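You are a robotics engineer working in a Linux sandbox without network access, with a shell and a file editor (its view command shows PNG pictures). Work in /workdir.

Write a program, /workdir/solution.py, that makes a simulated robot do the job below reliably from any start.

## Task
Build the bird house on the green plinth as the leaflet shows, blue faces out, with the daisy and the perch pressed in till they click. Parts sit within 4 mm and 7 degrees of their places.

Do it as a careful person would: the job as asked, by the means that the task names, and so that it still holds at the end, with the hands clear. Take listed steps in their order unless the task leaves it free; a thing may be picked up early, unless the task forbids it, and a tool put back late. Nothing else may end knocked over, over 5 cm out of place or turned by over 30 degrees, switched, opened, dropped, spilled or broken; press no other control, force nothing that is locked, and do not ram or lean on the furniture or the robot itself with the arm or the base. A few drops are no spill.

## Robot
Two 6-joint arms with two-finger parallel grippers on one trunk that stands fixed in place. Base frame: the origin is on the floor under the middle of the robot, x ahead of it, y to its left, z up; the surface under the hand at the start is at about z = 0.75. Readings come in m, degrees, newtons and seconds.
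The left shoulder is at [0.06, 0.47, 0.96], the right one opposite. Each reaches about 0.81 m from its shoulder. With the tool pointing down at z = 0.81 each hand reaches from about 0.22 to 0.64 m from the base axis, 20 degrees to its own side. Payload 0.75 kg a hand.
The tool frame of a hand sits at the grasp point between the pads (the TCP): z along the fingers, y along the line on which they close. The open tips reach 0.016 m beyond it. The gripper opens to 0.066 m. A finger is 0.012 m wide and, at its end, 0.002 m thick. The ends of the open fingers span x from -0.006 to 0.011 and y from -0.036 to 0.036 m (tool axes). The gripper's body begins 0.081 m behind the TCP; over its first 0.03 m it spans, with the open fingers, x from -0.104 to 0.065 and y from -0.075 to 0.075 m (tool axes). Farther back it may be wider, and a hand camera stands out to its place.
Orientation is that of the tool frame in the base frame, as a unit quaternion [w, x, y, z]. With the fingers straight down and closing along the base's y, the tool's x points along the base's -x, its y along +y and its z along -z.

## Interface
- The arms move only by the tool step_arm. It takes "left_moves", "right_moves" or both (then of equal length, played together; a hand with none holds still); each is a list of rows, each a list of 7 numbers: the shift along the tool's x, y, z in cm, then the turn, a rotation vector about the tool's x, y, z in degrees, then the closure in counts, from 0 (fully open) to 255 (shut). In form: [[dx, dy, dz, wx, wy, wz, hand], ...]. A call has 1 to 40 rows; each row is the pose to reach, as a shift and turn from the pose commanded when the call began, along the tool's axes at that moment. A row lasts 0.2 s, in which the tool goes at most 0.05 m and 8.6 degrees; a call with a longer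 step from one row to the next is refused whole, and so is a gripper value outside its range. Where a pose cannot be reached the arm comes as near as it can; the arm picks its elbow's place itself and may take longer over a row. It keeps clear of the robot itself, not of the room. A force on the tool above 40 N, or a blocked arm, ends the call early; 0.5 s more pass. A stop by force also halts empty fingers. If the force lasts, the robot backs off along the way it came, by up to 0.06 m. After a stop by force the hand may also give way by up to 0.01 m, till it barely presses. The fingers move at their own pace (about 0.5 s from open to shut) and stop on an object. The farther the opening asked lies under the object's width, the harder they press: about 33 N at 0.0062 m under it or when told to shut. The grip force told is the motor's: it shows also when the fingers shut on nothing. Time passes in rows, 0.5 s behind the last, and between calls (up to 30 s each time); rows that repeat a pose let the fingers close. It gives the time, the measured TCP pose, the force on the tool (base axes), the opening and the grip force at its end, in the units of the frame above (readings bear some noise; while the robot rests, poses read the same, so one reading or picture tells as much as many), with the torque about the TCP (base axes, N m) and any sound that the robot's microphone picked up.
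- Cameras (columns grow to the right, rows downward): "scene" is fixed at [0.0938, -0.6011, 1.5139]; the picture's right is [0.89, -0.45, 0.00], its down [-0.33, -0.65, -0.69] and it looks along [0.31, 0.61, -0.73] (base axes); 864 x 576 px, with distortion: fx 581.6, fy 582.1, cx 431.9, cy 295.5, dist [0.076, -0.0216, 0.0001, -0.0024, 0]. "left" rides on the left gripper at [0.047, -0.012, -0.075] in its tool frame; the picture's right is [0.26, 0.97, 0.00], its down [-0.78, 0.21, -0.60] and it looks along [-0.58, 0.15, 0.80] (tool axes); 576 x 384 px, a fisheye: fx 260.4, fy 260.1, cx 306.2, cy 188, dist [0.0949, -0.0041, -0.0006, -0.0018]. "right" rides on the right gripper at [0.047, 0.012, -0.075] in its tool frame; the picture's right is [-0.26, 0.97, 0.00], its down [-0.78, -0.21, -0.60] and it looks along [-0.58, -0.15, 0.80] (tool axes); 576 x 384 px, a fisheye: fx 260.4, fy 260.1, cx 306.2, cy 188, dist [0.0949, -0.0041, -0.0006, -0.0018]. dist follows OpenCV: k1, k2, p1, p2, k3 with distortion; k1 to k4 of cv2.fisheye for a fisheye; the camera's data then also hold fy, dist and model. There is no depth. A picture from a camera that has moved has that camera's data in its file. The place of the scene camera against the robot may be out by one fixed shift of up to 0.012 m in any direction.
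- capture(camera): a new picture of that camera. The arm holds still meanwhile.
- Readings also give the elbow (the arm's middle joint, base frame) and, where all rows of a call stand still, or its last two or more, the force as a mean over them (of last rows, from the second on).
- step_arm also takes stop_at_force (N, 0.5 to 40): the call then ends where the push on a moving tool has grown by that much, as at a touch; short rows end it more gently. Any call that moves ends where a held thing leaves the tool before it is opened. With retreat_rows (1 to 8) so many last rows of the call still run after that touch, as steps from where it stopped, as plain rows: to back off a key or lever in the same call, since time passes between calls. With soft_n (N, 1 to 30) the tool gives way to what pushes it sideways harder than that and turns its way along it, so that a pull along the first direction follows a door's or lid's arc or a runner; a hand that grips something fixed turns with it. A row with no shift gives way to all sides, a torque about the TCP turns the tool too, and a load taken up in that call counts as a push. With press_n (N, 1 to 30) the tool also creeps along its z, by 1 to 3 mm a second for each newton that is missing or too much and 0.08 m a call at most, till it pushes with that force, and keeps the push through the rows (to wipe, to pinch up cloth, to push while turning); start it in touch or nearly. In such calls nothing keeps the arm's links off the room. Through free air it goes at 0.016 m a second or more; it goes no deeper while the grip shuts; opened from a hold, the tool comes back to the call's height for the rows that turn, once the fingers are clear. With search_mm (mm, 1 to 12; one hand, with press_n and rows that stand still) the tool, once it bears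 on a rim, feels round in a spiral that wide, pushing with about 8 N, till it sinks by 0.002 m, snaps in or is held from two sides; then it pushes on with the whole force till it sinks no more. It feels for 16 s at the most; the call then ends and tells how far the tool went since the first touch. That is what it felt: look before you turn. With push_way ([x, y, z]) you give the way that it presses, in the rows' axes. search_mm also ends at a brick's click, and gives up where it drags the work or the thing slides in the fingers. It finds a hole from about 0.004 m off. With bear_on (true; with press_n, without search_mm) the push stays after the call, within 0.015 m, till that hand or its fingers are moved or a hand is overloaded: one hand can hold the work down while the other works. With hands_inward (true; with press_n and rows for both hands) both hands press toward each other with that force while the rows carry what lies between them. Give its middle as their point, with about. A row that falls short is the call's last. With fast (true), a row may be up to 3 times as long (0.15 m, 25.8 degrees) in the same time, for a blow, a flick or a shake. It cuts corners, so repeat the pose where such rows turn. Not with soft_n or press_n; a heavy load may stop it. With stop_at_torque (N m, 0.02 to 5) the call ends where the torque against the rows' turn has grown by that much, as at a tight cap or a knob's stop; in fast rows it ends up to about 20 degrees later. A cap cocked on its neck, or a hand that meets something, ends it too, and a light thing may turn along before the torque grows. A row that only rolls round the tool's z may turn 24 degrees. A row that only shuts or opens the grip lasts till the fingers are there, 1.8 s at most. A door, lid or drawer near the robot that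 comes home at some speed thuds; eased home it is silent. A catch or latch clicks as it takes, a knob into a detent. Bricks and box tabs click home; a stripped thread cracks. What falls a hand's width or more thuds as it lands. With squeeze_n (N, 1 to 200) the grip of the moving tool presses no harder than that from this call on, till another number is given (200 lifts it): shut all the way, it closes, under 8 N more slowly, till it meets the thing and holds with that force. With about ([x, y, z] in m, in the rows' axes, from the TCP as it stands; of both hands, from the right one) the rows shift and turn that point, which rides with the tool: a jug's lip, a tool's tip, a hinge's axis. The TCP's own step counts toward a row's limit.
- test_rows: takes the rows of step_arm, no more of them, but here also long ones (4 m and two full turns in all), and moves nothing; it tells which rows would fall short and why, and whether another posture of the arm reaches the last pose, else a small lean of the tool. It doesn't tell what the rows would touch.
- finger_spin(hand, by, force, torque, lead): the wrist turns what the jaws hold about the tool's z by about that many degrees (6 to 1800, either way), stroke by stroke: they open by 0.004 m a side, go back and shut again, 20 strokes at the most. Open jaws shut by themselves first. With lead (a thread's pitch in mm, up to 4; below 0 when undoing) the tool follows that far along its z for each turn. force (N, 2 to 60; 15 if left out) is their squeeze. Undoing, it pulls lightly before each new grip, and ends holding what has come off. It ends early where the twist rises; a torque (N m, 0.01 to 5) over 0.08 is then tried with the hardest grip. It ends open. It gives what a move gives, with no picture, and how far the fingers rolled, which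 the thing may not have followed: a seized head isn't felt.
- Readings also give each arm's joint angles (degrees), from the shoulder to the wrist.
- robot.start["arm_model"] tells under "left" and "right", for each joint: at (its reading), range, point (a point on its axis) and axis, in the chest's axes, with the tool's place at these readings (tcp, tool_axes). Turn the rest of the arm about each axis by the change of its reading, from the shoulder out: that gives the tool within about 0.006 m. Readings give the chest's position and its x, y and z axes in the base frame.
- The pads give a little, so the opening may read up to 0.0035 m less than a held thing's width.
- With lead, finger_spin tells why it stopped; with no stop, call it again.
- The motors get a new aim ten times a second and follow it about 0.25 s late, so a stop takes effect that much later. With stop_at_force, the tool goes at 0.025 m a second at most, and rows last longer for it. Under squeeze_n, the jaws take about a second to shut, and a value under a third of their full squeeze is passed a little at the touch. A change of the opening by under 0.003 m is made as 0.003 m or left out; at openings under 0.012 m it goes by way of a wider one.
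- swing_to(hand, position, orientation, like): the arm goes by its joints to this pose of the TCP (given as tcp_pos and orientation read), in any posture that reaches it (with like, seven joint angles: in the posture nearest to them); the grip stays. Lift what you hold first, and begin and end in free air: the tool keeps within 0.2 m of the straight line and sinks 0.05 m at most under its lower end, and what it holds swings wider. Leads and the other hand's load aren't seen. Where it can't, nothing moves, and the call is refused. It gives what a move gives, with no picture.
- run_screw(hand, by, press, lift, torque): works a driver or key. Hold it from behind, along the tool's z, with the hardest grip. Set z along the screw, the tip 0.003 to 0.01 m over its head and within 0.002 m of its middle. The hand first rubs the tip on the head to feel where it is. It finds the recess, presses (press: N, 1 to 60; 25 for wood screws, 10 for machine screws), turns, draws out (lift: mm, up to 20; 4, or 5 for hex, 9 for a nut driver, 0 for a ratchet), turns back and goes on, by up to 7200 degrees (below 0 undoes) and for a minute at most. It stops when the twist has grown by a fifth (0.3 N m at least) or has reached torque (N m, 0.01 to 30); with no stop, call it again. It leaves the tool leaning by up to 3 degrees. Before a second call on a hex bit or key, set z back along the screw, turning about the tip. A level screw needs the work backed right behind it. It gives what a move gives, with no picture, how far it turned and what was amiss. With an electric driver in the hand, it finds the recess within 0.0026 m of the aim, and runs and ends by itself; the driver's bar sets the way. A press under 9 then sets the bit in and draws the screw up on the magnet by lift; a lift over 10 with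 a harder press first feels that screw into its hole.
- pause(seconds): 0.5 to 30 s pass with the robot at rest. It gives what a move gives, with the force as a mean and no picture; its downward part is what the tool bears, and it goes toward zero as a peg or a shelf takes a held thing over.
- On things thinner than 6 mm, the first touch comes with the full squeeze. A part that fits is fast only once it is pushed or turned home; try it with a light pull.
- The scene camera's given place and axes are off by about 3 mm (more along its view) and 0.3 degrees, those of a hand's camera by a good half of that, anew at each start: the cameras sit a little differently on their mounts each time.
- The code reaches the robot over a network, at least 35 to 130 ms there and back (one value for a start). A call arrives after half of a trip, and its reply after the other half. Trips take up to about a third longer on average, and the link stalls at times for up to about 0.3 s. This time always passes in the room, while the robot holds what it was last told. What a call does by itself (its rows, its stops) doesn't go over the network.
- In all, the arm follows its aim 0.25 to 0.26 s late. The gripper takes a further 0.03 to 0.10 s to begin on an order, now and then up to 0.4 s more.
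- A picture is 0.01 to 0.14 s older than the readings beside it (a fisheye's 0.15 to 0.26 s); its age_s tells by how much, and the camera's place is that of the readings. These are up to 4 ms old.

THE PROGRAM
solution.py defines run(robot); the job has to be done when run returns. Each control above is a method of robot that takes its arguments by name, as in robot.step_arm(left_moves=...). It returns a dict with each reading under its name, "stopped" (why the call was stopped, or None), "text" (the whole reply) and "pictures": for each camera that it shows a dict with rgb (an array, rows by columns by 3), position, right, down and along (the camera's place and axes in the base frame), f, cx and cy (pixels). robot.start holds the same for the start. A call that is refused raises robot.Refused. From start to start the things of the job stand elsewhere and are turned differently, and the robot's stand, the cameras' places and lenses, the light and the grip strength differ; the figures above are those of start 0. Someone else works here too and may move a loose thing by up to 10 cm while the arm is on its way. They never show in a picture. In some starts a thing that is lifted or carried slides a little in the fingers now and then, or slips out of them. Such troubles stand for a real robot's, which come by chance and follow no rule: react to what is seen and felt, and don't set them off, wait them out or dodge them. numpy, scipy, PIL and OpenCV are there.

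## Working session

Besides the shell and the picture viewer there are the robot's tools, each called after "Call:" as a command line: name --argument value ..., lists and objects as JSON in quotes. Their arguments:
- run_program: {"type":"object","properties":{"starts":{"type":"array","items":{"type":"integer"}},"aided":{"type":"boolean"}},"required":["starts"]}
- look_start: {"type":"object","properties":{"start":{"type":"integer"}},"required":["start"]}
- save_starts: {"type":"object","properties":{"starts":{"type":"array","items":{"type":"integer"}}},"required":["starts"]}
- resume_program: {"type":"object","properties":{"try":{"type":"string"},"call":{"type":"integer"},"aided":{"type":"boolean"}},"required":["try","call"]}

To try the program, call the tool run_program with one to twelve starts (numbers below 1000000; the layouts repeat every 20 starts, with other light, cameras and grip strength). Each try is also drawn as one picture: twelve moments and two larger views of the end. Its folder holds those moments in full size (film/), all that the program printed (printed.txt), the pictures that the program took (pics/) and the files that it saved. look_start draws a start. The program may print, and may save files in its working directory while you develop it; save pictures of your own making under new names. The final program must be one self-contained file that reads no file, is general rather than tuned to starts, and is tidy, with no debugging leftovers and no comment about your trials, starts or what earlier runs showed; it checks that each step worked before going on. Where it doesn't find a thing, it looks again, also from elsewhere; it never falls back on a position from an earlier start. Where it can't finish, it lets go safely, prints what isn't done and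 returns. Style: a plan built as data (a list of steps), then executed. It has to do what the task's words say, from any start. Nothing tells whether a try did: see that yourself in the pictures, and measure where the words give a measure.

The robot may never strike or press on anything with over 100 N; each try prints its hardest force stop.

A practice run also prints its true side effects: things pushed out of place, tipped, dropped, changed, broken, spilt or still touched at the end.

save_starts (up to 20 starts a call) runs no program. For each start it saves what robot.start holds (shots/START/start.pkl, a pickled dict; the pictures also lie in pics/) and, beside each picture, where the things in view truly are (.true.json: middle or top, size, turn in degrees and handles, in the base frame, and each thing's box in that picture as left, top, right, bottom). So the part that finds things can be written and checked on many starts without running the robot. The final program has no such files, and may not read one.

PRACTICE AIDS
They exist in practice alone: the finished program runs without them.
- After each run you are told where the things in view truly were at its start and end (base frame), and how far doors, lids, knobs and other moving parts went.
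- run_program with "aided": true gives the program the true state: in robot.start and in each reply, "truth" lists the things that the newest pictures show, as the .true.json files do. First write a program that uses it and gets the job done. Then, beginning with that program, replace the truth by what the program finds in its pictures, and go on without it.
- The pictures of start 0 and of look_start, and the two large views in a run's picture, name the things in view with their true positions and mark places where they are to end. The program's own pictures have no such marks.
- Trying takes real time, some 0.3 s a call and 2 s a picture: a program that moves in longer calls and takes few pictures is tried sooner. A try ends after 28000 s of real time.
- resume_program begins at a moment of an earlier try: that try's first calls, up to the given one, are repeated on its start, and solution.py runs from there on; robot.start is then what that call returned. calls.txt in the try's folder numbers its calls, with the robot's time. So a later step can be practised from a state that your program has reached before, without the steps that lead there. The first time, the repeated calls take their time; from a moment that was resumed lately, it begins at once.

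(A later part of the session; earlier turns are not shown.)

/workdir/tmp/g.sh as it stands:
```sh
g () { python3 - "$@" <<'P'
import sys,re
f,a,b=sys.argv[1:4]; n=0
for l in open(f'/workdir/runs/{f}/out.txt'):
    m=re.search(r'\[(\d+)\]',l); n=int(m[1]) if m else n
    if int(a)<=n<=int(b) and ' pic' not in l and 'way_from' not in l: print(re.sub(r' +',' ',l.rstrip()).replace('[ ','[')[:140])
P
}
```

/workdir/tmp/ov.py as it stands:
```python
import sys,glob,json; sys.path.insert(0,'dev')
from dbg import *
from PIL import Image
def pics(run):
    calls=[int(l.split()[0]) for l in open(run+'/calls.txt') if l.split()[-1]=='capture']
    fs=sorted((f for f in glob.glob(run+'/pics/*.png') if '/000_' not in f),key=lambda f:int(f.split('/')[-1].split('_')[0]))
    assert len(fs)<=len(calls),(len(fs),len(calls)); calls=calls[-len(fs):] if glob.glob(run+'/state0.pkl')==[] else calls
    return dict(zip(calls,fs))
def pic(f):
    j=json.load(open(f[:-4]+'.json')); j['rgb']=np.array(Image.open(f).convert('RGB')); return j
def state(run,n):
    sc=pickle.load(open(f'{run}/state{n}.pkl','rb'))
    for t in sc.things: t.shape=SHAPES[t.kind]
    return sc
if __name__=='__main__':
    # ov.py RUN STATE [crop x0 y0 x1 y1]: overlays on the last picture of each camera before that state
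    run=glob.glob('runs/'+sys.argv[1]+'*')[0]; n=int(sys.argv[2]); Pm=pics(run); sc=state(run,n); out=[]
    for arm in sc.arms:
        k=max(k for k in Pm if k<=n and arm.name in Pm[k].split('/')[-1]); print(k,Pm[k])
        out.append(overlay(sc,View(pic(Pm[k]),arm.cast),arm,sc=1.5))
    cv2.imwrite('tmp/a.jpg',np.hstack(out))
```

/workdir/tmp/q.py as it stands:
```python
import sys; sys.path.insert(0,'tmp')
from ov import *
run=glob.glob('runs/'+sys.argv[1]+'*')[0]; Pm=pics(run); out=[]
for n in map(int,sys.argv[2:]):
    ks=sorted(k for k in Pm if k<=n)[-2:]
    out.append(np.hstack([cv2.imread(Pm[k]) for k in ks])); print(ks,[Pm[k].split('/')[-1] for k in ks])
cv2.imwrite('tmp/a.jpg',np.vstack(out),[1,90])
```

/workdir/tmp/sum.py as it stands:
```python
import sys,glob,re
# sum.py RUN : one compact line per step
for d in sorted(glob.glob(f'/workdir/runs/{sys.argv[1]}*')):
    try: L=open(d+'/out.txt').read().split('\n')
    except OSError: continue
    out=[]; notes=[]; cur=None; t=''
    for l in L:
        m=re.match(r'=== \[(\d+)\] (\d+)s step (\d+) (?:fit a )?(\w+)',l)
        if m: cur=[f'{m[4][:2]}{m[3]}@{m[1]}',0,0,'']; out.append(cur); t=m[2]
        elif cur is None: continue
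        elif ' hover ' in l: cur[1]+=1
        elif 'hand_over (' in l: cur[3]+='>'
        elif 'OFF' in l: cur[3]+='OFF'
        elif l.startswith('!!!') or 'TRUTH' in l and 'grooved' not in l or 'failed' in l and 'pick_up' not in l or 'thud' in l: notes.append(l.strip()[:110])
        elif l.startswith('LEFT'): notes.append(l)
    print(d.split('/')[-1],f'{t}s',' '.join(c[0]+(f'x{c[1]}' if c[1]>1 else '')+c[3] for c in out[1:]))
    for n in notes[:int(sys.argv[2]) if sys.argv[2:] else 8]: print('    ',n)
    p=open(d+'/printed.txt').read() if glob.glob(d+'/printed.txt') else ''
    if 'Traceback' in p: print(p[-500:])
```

```bash
cd /workdir; python3 tmp/sum.py 048; . tmp/g.sh; g 048_start75 660 900 | head -70;  for n in 60 62 64; do awk '/step 10/{p=1} /step 11/{p=0} p' runs/048_start$n/out.txt | grep 'way_from\|pick_up\|!!!' | sed 's/  */ /g; s/\[ /[/g' | cut -c1-120; done
```

```text
048_start60 2131s tu1@85 po2@123 po3@164 po4@206 po5@246 wa6@288 wa7@336 pl8@387 dr9@436 pe10@485x4 pe10@583x2>> da11@684x2 fe12@756x2 fe13@823 ro14@871
     !!! [583] 1415s the perch cannot be tilted over its place
     LEFT []
048_start62 1813s tu1@86 po2@130 po3@171 po4@215 po5@259 wa6@304 wa7@357 pl8@408 dr9@457 pe10@511x2>> da11@623x2 fe12@695 fe13@746 ro14@796
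     LEFT []
048_start63 2141s tu1@87 po2@135 po3@180 po4@221 po5@266 wa6@309 wa7@361 pl8@411 dr9@463OFF dr9@524 pe10@586x2 da11@667 da11@688x2 fe12@767 fe13@818 ro14@867
     [119] TRUTH pitched roof [ 452. -187.  809.] -116.0 0
     [121] TRUTH pitched roof [ 459. -191.  809.] -121.0 0
     [590] TRUTH daisy ring [ 411. -316.  767.] 176.0 0
     !!! [677] 1659s the daisy is not where it was
     LEFT []
048_start64 1929s tu1@87 po2@123 po3@170 po4@212 po5@259 wa6@306 wa7@361> po4@430 pl8@443 dr9@491 pe10@546x2 da11@623x2 fe12@699 fe13@745 ro14@789
     LEFT []
048_start75 2135s tu1@87 po2@160 po3@202 po4@247 po5@293 wa6@338 wa7@389 pl8@437 dr9@486 pe10@540x2 da11@609x2 fe12@680x7 fe12@870 fe12@870 fe12@870 fe12@870 fe12@870
     !!! [870] 2132s the fence does not go in
     !!! [870] 2133s the hands find no grip that suits the fence
     !!! [870] 2134s the hands find no grip that suits the fence
     !!! [870] 2135s the hands find no grip that suits the fence
     !!! [870] 2135s the hands find no grip that suits the fence
048_start77 2191s tu1@86 po2@124 po3@165 po4@208 po5@250 wa6@295 wa7@346 pl8@397 dr9@447 pe10@500 pe10@528x4>> da11@672x3 pl8@761 fe12@774 fe13@821x2 ro14@894
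     !!! [514] 1199s the perch is not where it was
     LEFT []
[660] enter [1.4 -4.3 -5.9][-0.5 -0.2 0.1]
[662] F 6 [0.6 -4.7 -7. ][-0.5 -0.3 0. ] [8. 3. 11.] [16. -17. -2.] [358.8 -932. -111. ]
[664] F 9 [0. -4.8 -7.4][-0.5 -0.1 -0. ] [6. 1. 14.] [15. -18. -3.] [358.7 -932. -111.1]
[666] F 12 [-0.3 -4.8 -8.2][-0.5 -0.2 -0.1] [10. 2. 20.] [16. -16. -8.] [358.3 -932.2 -111.5]
[668] >>> heard: snap
[668] F 15 [-0.1 -5. -10.1][-0.6 -0.1 -0.3] [10. 3. 23.] [14. -14. -10.] [358.6 -931.9 -112.1]
[680] seen [0.4 -0.3 -5.1][0.3 0. 2.2] slip [3.7 -0.2 0.8][-0.2 -3. 0.2] plinth [-0.3 -1.6 0.1] [0.17 0.13 0.66]mm [0.53 0.46 -0.07]deg
 final 0.6mm 0.3deg
=== [680] 1584s step 12 fit a fence to the plinth cpu 160
[700] seen slip [-1.4 -0.3 1.9][-0.3 2.6 0.2] plinth [-0.4 -0.1 0. ]
[701] hover [-1 1] [2.1 -2.1 4.4][-12.1 -4.7 -0.3]
[708] enter [-7.8 2.9 3.7][0. 0.4 -0.5]
[712] seen [-9.4 1.6 5.7][-0.1 1.9 -0.6] slip [-0.2 -0.1 0.1][0.1 -1.5 0. ] plinth [0.1 0.1 -0. ]
[717] hover [1 1] [-3.5 -1.8 3.2][-12. 5. 0.2]
[725] enter [5.2 -0.9 -9.6][0.3 -0.2 0.2]
[729] seen [3.2 -1.6 -10.1][-0.5 2.6 -1. ] slip [0.7 -0.1 0.3][0. -2.9 1.3] plinth [0.2 0.4 0. ]
[731] push_home [7.9 -0.3 -19.3][0.3 -0.1 0. ]
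[734] seen [0.9 -0.5 -17.5][-0.1 9. -0.5] slip [-0.9 -0.1 -2. ][0.4 -9.3 0.4] plinth [0.1 0.1 0. ]
[739] hover [1 -1] [-3. 2.5 3.7][12. 5. -0.1]
[746] enter [1.6 -1.2 -7.7][-0.3 -0.2 -0.6]
[750] seen [0.9 -1. -7.3][-0.2 -0.6 -0.7] slip [-0.4 -0. 0.3][-0. 0.1 -0.2] plinth [0.1 0.3 0.1]
[756] push_home [2.2 -1.3 -17.6][-0.2 0.2 -0.9]
[759] seen [-3.5 -1.4 -18.5][-0.9 9.9 -0.7] slip [1.8 -0. -0.3][-0.4 -9.9 0. ] plinth [0.4 0.5 -0. ]
[763] seen [-5. -1.2 -18.6][-1.1 10.2 -0.5] slip [-0.4 -0.2 0.6][-0.2 -0.3 -0.1] plinth [-0. -0.2 -0.2]
[766] push_home [2.4 0.7 -18.9][0.1 -0.2 -0.7]
[769] seen [-4.2 0.5 -2.6][0.7 8.5 -0.5] slip [-2.5 -0.2 -6.8][0.7 -8.7 -0.4] plinth [-0.2 -0. 0.1]
[775] hover [-1 1] [7.4 -7.6 5.3][-12.5 -5.3 0.1]
[783] enter [-4.7 -2.5 9.9][-0.9 0.9 -0.7]
[787] seen [-9.4 -3.9 18.4][-1.4 11.1 0.3] slip [2.3 0.4 1.9][-0.3 -10.3 -0.9] plinth [0. 0.6 -0.1]
[790] hover [-1 1] [2.4 -2. 4.8][-12. -5.1 -0.1]
[798] enter [1.6 -0.3 -0.1][-0.2 -0.1 -0.1]
[802] seen [0.7 -1.7 1.9][-0.6 5.2 0.2] slip [2.4 0.5 3.3][-0.4 -5.4 -0.4] plinth [0.6 0.2 -0. ]
[807] seen [0.6 -1.4 2.2][-0.5 5.3 0.1] slip [0. -0. -0.1][0.2 -0.2 0.1] plinth [0.1 0.1 -0.1]
[811] hover [1 1] [-3.6 -2.7 3.8][-12.2 5.1 -0. ]
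[819] enter [1.7 0. -8.8][-0. -0.2 0.3]
[823] seen [1. -0.8 -8.7][-0.3 -0.1 0.2] slip [-0. -0. -0.1][-0.2 -0.1 0.1] plinth [-0.2 0.4 0.1]
[827] push_home [0.6 -1.1 -9.6][-0.5 0. 0.6]
[830] seen [1.1 -0.9 -9.6][-0.6 -0.1 0.6] slip [0.1 0. -0. ][-0.1 0.1 0.1] plinth [0.5 0.2 -0.1]
[834] push_home [0.5 -1.3 -9.4][-0.3 -0. 0.6]
[837] seen [1. -0.9 -9.5][-0.5 -0. 0.3] slip [0. -0. -0.][-0.1 -0. 0.1] plinth [0.5 0.8 0.1]
[839] hover [1 1] [-3. -2. 3.2][-12.2 5. -0. ]
[847] enter [1. -0.1 -9. ][-0. -0.1 0.1]
[851] seen [1.4 -0.7 -9. ][-0.1 -0.4 0. ] slip [-0.1 0. -0.1][-0. 0.3 -0. ] plinth [0.6 0.4 0.1]
[856] push_home [1. -1.4 -10.4][-0.2 -0.2 0.6]
[859] seen [1.5 -0.8 -10. ][-0.3 -0.4 0.5] slip [0. 0. 0.][-0. 0.2 0.1] plinth [0.5 0.7 -0.1]
[863] seen [1.2 -0.7 -10.1][-0.4 -0.4 0.5] slip [-0.3 -0.1 0.4][0. -0.2 -0. ] plinth [-0.2 0.1 0.1]
[867] push_home [-0. -3.5 -11.2][-0.7 0.3 0.1]
[870] seen [0.5 -1.2 -11.3][-0.5 0.3 0.5] slip [-0.2 -0. 0.4][0.2 -0. 0. ] plinth [1.2 1.8 -0.3]
!!! [870] 2132s the fence does not go in
 [870] 2132s recover
=== [870] 2132s step 12 fit a fence to the plinth cpu 183
!!! [870] 2133s the hands find no grip that suits the fence
 [870] 2133s recover
=== [870] 2133s step 12 fit a fence to the plinth cpu 184
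!!! [870] 2134s the hands find no grip that suits the fence
 [870] 2134s recover
=== [870] 2134s step 12 fit a fence to the plinth cpu 185
!!! [870] 2135s the hands find no grip that suits the fence
 [870] 2135s recover
=== [870] 2135s step 12 fit a fence to the plinth cpu 185
!!! [870] 2135s the hands find no grip that suits the fence
 [870] 2135s recover
=== [870] 2135s step 12 fit a fence to the plinth cpu 186
 [485] 1122s way_from_table (1s) 6.2 right 75deg@[0. 5. 42.]w16 > None
 [499] 1143s pick_up (21s) [1.13 0.39 -0.15]mm [0.25 -1.39 0.02]deg w14.0
 [499] 1143s way_from_hand (0s) 1.3 right 75deg@[-0. 5. 42.]w16 > None
!!! [583] 1415s the perch cannot be tilted over its place
 [583] 1419s way_from_hand (4s) 14.7 right 95deg@[0. -0. 40.]w16 > 90deg@[-3. -4. 24.]w49
 [605] 1478s way_from_hand (1s) 7.3 left 90deg@[-2. -4. 24.]w49 > 60deg@[1. 5. 29.]w11
 [625] 1519s way_from_hand (0s) 1.6 right 60deg@[1. 5. 29.]w11 > None
 [511] 1146s way_from_table (4s) 17.8 right 90deg@[-1. 5. 17.]w11 > 90deg@[5. 0. 24.]w49
 [529] 1177s pick_up (31s) [0.31 -1.79 0.44]mm [-0.09 0.2 0.16]deg w9.4
 [529] 1181s way_from_hand (4s) 12.8 right 90deg@[-2. 7. 17.]w11 > 90deg@[5. 0. 24.]w49
 [548] 1224s way_from_hand (1s) 7.2 left 90deg@[4. -0. 25.]w49 > 60deg@[-4. 2. 29.]w11
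 [567] 1259s way_from_hand (0s) 1.6 right 60deg@[-5. 3. 29.]w11 > None
 [546] 1292s way_from_table (3s) 17.6 right 70deg@[1. 5. 28.]w11 > None
 [564] 1327s pick_up (35s) [-1.58 -5.42 -3.84]mm [0.8 0.07 -1.02]deg w9.6
 [564] 1327s way_from_hand (0s) 1.7 right 71deg@[3. 11. 31.]w11 > None
```

```bash
cd /workdir; for r in runs/04[268]*; do echo ${r:5} $(awk '/step 12/{p=1} /step 14/{p=0} p' $r/out.txt | grep 'way_from_hand' | head -3| sed 's/.*s) //; s/  */ /g; s/\[ /[/g; s/ > None//' | tr '\n' '|'); done | cut -c1-200; python3 tmp/q.py 048_start75 734 769 830
```

```text
042_start26 1.1 right 20deg@[24. -0. 46.]w6|1.0 right 20deg@[0. 0. 45.]w60|
042_start28 1.4 right 20deg@[-24. 0. 46.]w6|1.4 right 20deg@[0. 1. 43.]w60|
042_start30 1.5 right 20deg@[-24. 0. 45.]w6|1.4 right 20deg@[0. 0. 44.]w60|
042_start31 1.2 right 21deg@[-24. 0. 46.]w6|3.0 right 20deg@[-21. -1. 45.]w6|
042_start32 1.3 right 20deg@[-24. 0. 46.]w6|0.9 right 19deg@[0. -0. 44.]w60|
042_start33
046_start53 2.8 right 20deg@[-23. 0. 46.]w6|1.4 right 20deg@[0. 0. 44.]w60|
046_start54 1.2 right 20deg@[-24. 0. 46.]w6|1.3 right 31deg@[-24. -0. 46.]w6|
046_start55
046_start56 1.2 right 20deg@[-24. 0. 46.]w6|2.3 right 21deg@[-22. -1. 44.]w6|
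046_start58 3.3 right 10deg@[24. -0. 46.]w6|0.9 right 30deg@[24. -0. 45.]w6|
046_start59 1.6 right 20deg@[-25. 0. 46.]w6|1.7 right 31deg@[0. 0. 44.]w60|
048_start60 1.3 right 20deg@[-24. 0. 46.]w6|1.7 right 19deg@[0. 1. 43.]w60|
048_start62 1.3 right 21deg@[-24. 0. 46.]w6|1.5 right 20deg@[0. 0. 44.]w60|
048_start63 1.5 right 32deg@[23. 0. 45.]w6|1.4 right 20deg@[0. 0. 45.]w60|
048_start64 1.3 right 20deg@[24. -0. 45.]w6|1.1 right 31deg@[23. 0. 45.]w6|
048_start75 1.9 right 38deg@[22. 1. 45.]w6|inf right 7deg@[20. 1. 43.]w6|inf right 7deg@[20. 1. 43.]w6|
048_start77 6.8 right 10deg@[-23. -0. 45.]w6|2.0 right 30deg@[25. -0. 46.]w6|
[733, 734] ['789_left.png', '790_right.png']
[768, 769] ['824_left.png', '825_right.png']
[829, 830] ['887_left.png', '888_right.png']
```

View /workdir/tmp/a.jpg

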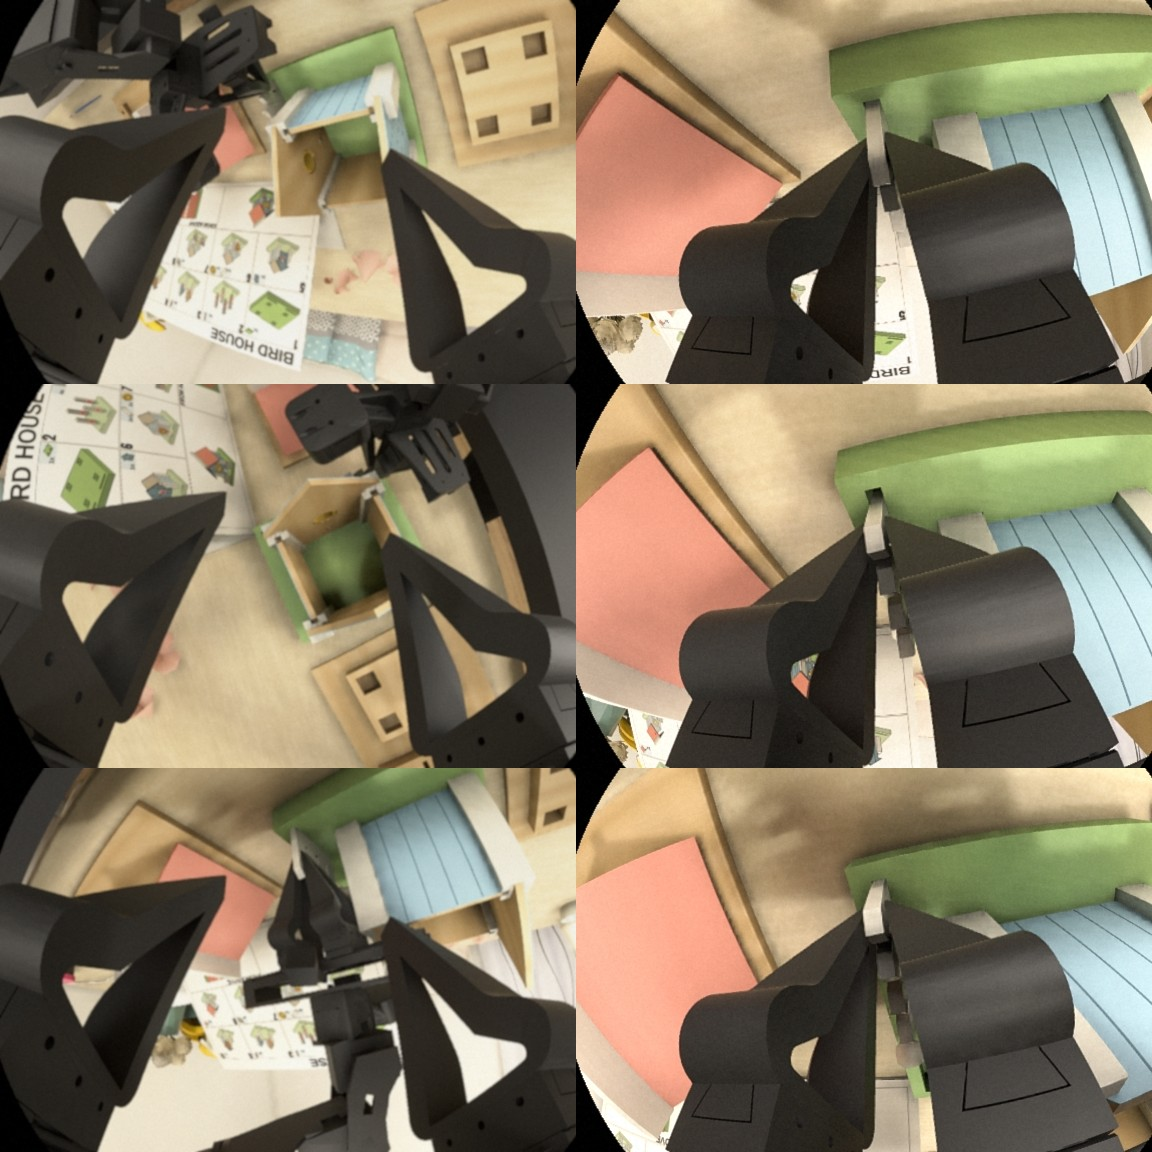

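```bash
cd /workdir; python3 - <<'E'
import glob,re
for d in sorted(glob.glob('runs/04[1268]*')):
    fresh=False
    for l in open(d+'/out.txt'):
        if l.startswith('==='): k=l.split('step')[1].split('to the')[0]
        if 'pick_up (' in l or 'hand_over (' in l:
            fresh=True; v=[float(x) for x in re.findall(r'-?\d+\.?\d*',l.split('s)')[1])]
            if max(map(abs,v[:3]))>4 or max(map(abs,v[3:6]))>5: print(d[5:],k,'grip',v)
        if ' hover ' in l: fresh=False
        if fresh and 'seen' in l:
            v=[float(x) for x in re.findall(r'-?\d+\.?\d*',l.split('slip')[1])]
            if max(map(abs,v[:3]))>2.2 or max(map(abs,v[3:6]))>3: print(d[5:],k,'carry',v[:6])
E
. tmp/g.sh; g 048_start60 505 583 | cut -c1-125; g 048_start63 485 586 | cut -c1-110;  g 048_start77 500 600 | cut -c1-125
```

```text
041_start5  2 fit a post  grip [0.51, 0.41, -8.25, 0.0, -0.07, -0.55, 21.1]
041_start5  4 fit a post  grip [0.83, -0.32, -5.98, 0.22, -0.09, -0.49, 21.1]
041_start5  4 fit a post  carry [0.7, 0.2, 2.9, 0.2, 1.2, -0.3]
041_start5  9 fit a drilled gable  grip [0.17, 13.11, 0.85, 4.9, -0.14, 4.23, 4.8]
041_start7  7 fit a wall  carry [-0.3, -0.2, -0.1, 0.2, 3.5, 0.2]
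041_start7  11 fit a daisy  carry [-0.3, -0.0, 5.7, -0.3, -0.8, -0.0]
042_start26  9 fit a drilled gable  grip [-4.57, 0.86, -0.84, 0.21, 1.67, -0.59, 4.8]
042_start31  10 fit a perch  grip [-0.16, -6.83, -3.77, -11.37, 0.64, 0.06, 9.6]
042_start33  7 fit a wall  grip [0.66, 11.72, 0.08, 6.91, -0.01, -0.01, 4.9]
042_start33  7 fit a wall  carry [0.0, -1.9, -1.4, 6.9, -0.0, 0.1]
042_start33  9 fit a drilled gable  grip [-0.15, 12.11, 1.13, 4.46, -0.01, 4.11, 4.9]
046_start55  3 fit a post  carry [-0.0, 0.0, 3.1, 0.6, -1.2, -0.3]
046_start55  8 fit a plain gable  grip [0.21, -9.51, -0.09, -3.44, 0.17, 3.59, 4.8]
046_start55  8 fit a plain gable  grip [0.79, -9.13, 0.78, -3.27, -0.09, 3.47, 4.8]
046_start55  8 fit a plain gable  carry [-0.5, 0.2, 2.7, 0.2, 4.2, -0.2]
046_start58  3 fit a post  grip [-2.77, 4.41, -1.31, 2.23, 1.39, 0.51, 21.1]
046_start58  13 fit a fence  carry [0.2, -0.0, 1.2, -0.1, -4.0, 0.1]
048_start60  10 fit a perch  carry [1.0, 0.4, -1.1, -0.4, -9.0, -1.2]
048_start63  9 fit a drilled gable  grip [-0.06, 12.76, 0.61, 4.71, -0.1, 4.19, 5.0]
048_start63  13 fit a fence  carry [1.8, -0.1, 3.7, 0.1, 1.1, -0.1]
048_start64  10 fit a perch  grip [-1.58, -5.42, -3.84, 0.8, 0.07, -1.02, 9.6]
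048_start75  12 fit a fence  grip [9.29, -0.36, -2.08, 0.29, -8.44, -0.67, 5.0]
048_start77  9 fit a drilled gable  carry [1.8, -0.0, 2.7, 0.2, 1.8, -0.1]
[506] seen slip [1. 0.4 -1.1][-0.4 -9. -1.2] plinth [-0.2 0.1 -0. ] [-0.6 0.52 0.95]mm [0.04 -0.19 -0.23]deg
[510] seen slip [0.3 -0. -0.3][-0. -0.4 -0.4] plinth [0. -0.1 0.1] [-0.72 0.43 0.72]mm [-0.02 -0.12 -0.06]deg
[515] hover [-1. -1.] [2.9 2. 4.9][9. -9.2 -0.1]
 steady plain gable 45deg@[22. 0. 112.]w6
[530] seen [2.6 3.8 4.1][9.6 -9. 0.1] slip [0.1 -0. -0.1][0. -0.3 -0.1] plinth [0. -0.1 0.1] [-0.82 0.39 1.08]mm [-0.25 0. -0
[531] hover [-1. -1.] [3. 3.4 4.8][9. -9.1 0.2]
[539] enter [-5.2 -5.6 -1.4][-0.9 0.2 -0.3]
[544] seen [-0.7 -0.7 0.5][8.9 -1.8 -2. ] slip [1.5 -0.2 -3.6][0.1 -9. 1.1] plinth [-0.1 -0.2 0.1] [-1.16 0.82 7.33]mm [-0.95
[547] hover [-0.36 1.37] [13. 15.1 11.1][-12.1 -1.1 -0.7]
[555] enter [5. 5.6 -4.3][0.5 -0.3 -0. ]
[560] seen [-0.6 9.1 3.7][3.3 -2.6 0.5] slip [-0. 0.1 0.1][-0. -0.9 0.2] plinth [3.3 -1.9 2.9] [-1.61 0.32 3.67]mm [-2.73 -1.
[565] hover [1.36 -0.37] [1.3 2.6 6.2][3.4 11.5 0. ]
[573] enter [16.4 2. 3.7][-0.3 -0.7 0.2]
[583] seen [13.3 3.7 9.5][1.1 -2. 1.3] slip [0.1 0.1 0.1][-0. -0.4 0. ] plinth [1.6 0.2 2.1] [-0.71 0.45 2.48]mm [-3.4 -0.36 
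!!! [583] 1415s the perch cannot be tilted over its place
 [583] 1415s recover
=== [583] 1415s step 10 fit a perch to the drilled gable cpu 145
[487] hover [1 1] [1.6 -3.1 6.9][-12.1 2.5 -0.2]
[494] enter [2.5 6.1 -13.4][0.3 0. 0.4]
[498] seen [-5.6 5.9 -15.2][0.2 2.7 0.6] slip [1.4 -0.1 -0.7][0. 2.6 -0.6] plinth [-0.2 -0. 0. ]
[502] rock [0.3 -0.4 -58.7][0.1 -0. -0.1]
[509] push_home [1.3 -1.9 -92.9][-0.2 -0.2 -0.2]
[512] seen [-2.5 -4.7 -96.2][-1. 2.1 -0.9] slip [-1. 0. 1.2][1.1 2.4 -0.2] plinth [-0.3 0. -0. ]
[513] rock [0.1 -2.2 -92.9][-0.3 -0.2 -0.3]
[515] push_home [0.4 -2.7 -94.1][-0.3 -0.3 -0.2]
[518] seen [-4.2 -1.4 -92.3][0.9 2.2 0.5] slip [-0.7 0.3 0.4][-1.1 2.6 -0. ] plinth [-0.9 0.8 -0.2]
[524] seen [0.3 0.9 -92.5][2.7 1.5 -1.5] slip [0.7 0.7 2.8][2.7 1.5 -1.5] plinth [0.4 0.5 -0.1]
 final 4.6mm 3.4deg OFF
=== [524] 1251s step 9 fit a drilled gable to the plinth cpu 142
 [535] 1272s is_there (21s) drilled gable True
[552] seen [1.1 -2. 22.1][-12.2 3. 0.1] slip [-0.7 -0.5 0.5][0.1 -0.1 -0.3] plinth [0.3 0. -0. ]
[556] hover [1 1] [-1.2 -2.6 3.6][-12.1 3.1 0. ]
[563] enter [0.1 4.2 -23.5][0.3 0.2 0.4]
[567] seen [0.2 2.7 -23.5][-0.1 0.2 -0.1] slip [0.2 -0. 0. ][0.5 0.1 0.1] plinth [-0.1 0.1 0.1]
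[570] rock [-0.1 0.5 -57.6][0.1 0.1 0. ]
[577] push_home [-0.4 -1.7 -94.3][-0.2 0.1 -0.4]
[580] seen [-0.1 0.3 -93.8][0.4 -0. -0.3] slip [-0. -0.1 -0.3][-0.5 -0. 0.3] plinth [-0.1 0. -0. ]
[586] seen [0.1 0.3 -94.1][-0. -0. -0.2] slip [0.1 0.4 0.9][-0. -0. -0.2] plinth [0. -0.1 -0. ]
 final 1.0mm 0.2deg
=== [586] 1393s step 10 fit a perch to the drilled gable cpu 150
[500] seen [-0.6 -0.5 -94. ][-0. -0.2 -0.5] slip [-0.3 -0.1 0.8][-0. -0.2 -0.5] plinth [0. 0.1 0. ]
 final 1.3mm 0.6deg
=== [500] 1173s step 10 fit a perch to the drilled gable cpu 133
!!! [514] 1199s the perch is not where it was
 [514] 1199s recover
 [528] 1220s is_there (17s) perch True
=== [528] 1220s step 10 fit a perch to the drilled gable cpu 136
 [558] 1288s hand_over (42s) [0.6 -0.16 -0.31]mm [0.38 -0.11 -0.07]deg w9.4
 [578] 1331s hand_over (42s) [-0.36 0.08 0.43]mm [0.23 0.17 0.08]deg w14.0
[586] seen slip [-0.3 -0. 0.3][0. -0.3 0. ] plinth [-0.1 0.1 -0.1] [-0.9 -0.14 1.01]mm [0.18 -0.18 -0.57]deg
[590] seen slip [0.1 -0. -0.2][0. -0. 0.] plinth [0.2 -0.3 -0. ] [-1.01 -0.14 1.1 ]mm [0.06 -0.21 -0.58]deg
[591] hover [-0.36 1.37] [1.4 -4.3 3. ][-12.3 -3. 0. ]
 steady plain gable 30deg@[22. 0. 112.]w6
```

```bash
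cd /workdir; wc -l src/*; ls runs | tail -20
```

```text
    38 src/00_head.py
    73 src/10_geometry.py
   258 src/20_shapes.py
   243 src/30_vision.py
    75 src/40_belief.py
   110 src/50_linkage.py
   149 src/60_arm.py
   112 src/65_planning.py
   244 src/70_scene.py
   134 src/72_search.py
    78 src/74_survey.py
   213 src/76_grips.py
    56 src/78_handling.py
    84 src/79_plinth.py
   231 src/80_fitting.py
    88 src/82_pressing.py
    81 src/85_recovery.py
   117 src/90_plan.py
  2384 total
042_start30
042_start31
042_start32
042_start33
043_start30
044_start30
045_start30
046_start53
046_start54
046_start55
046_start56
046_start58
046_start59
047_start30
048_start60
048_start62
048_start63
048_start64
048_start75
048_start77
```

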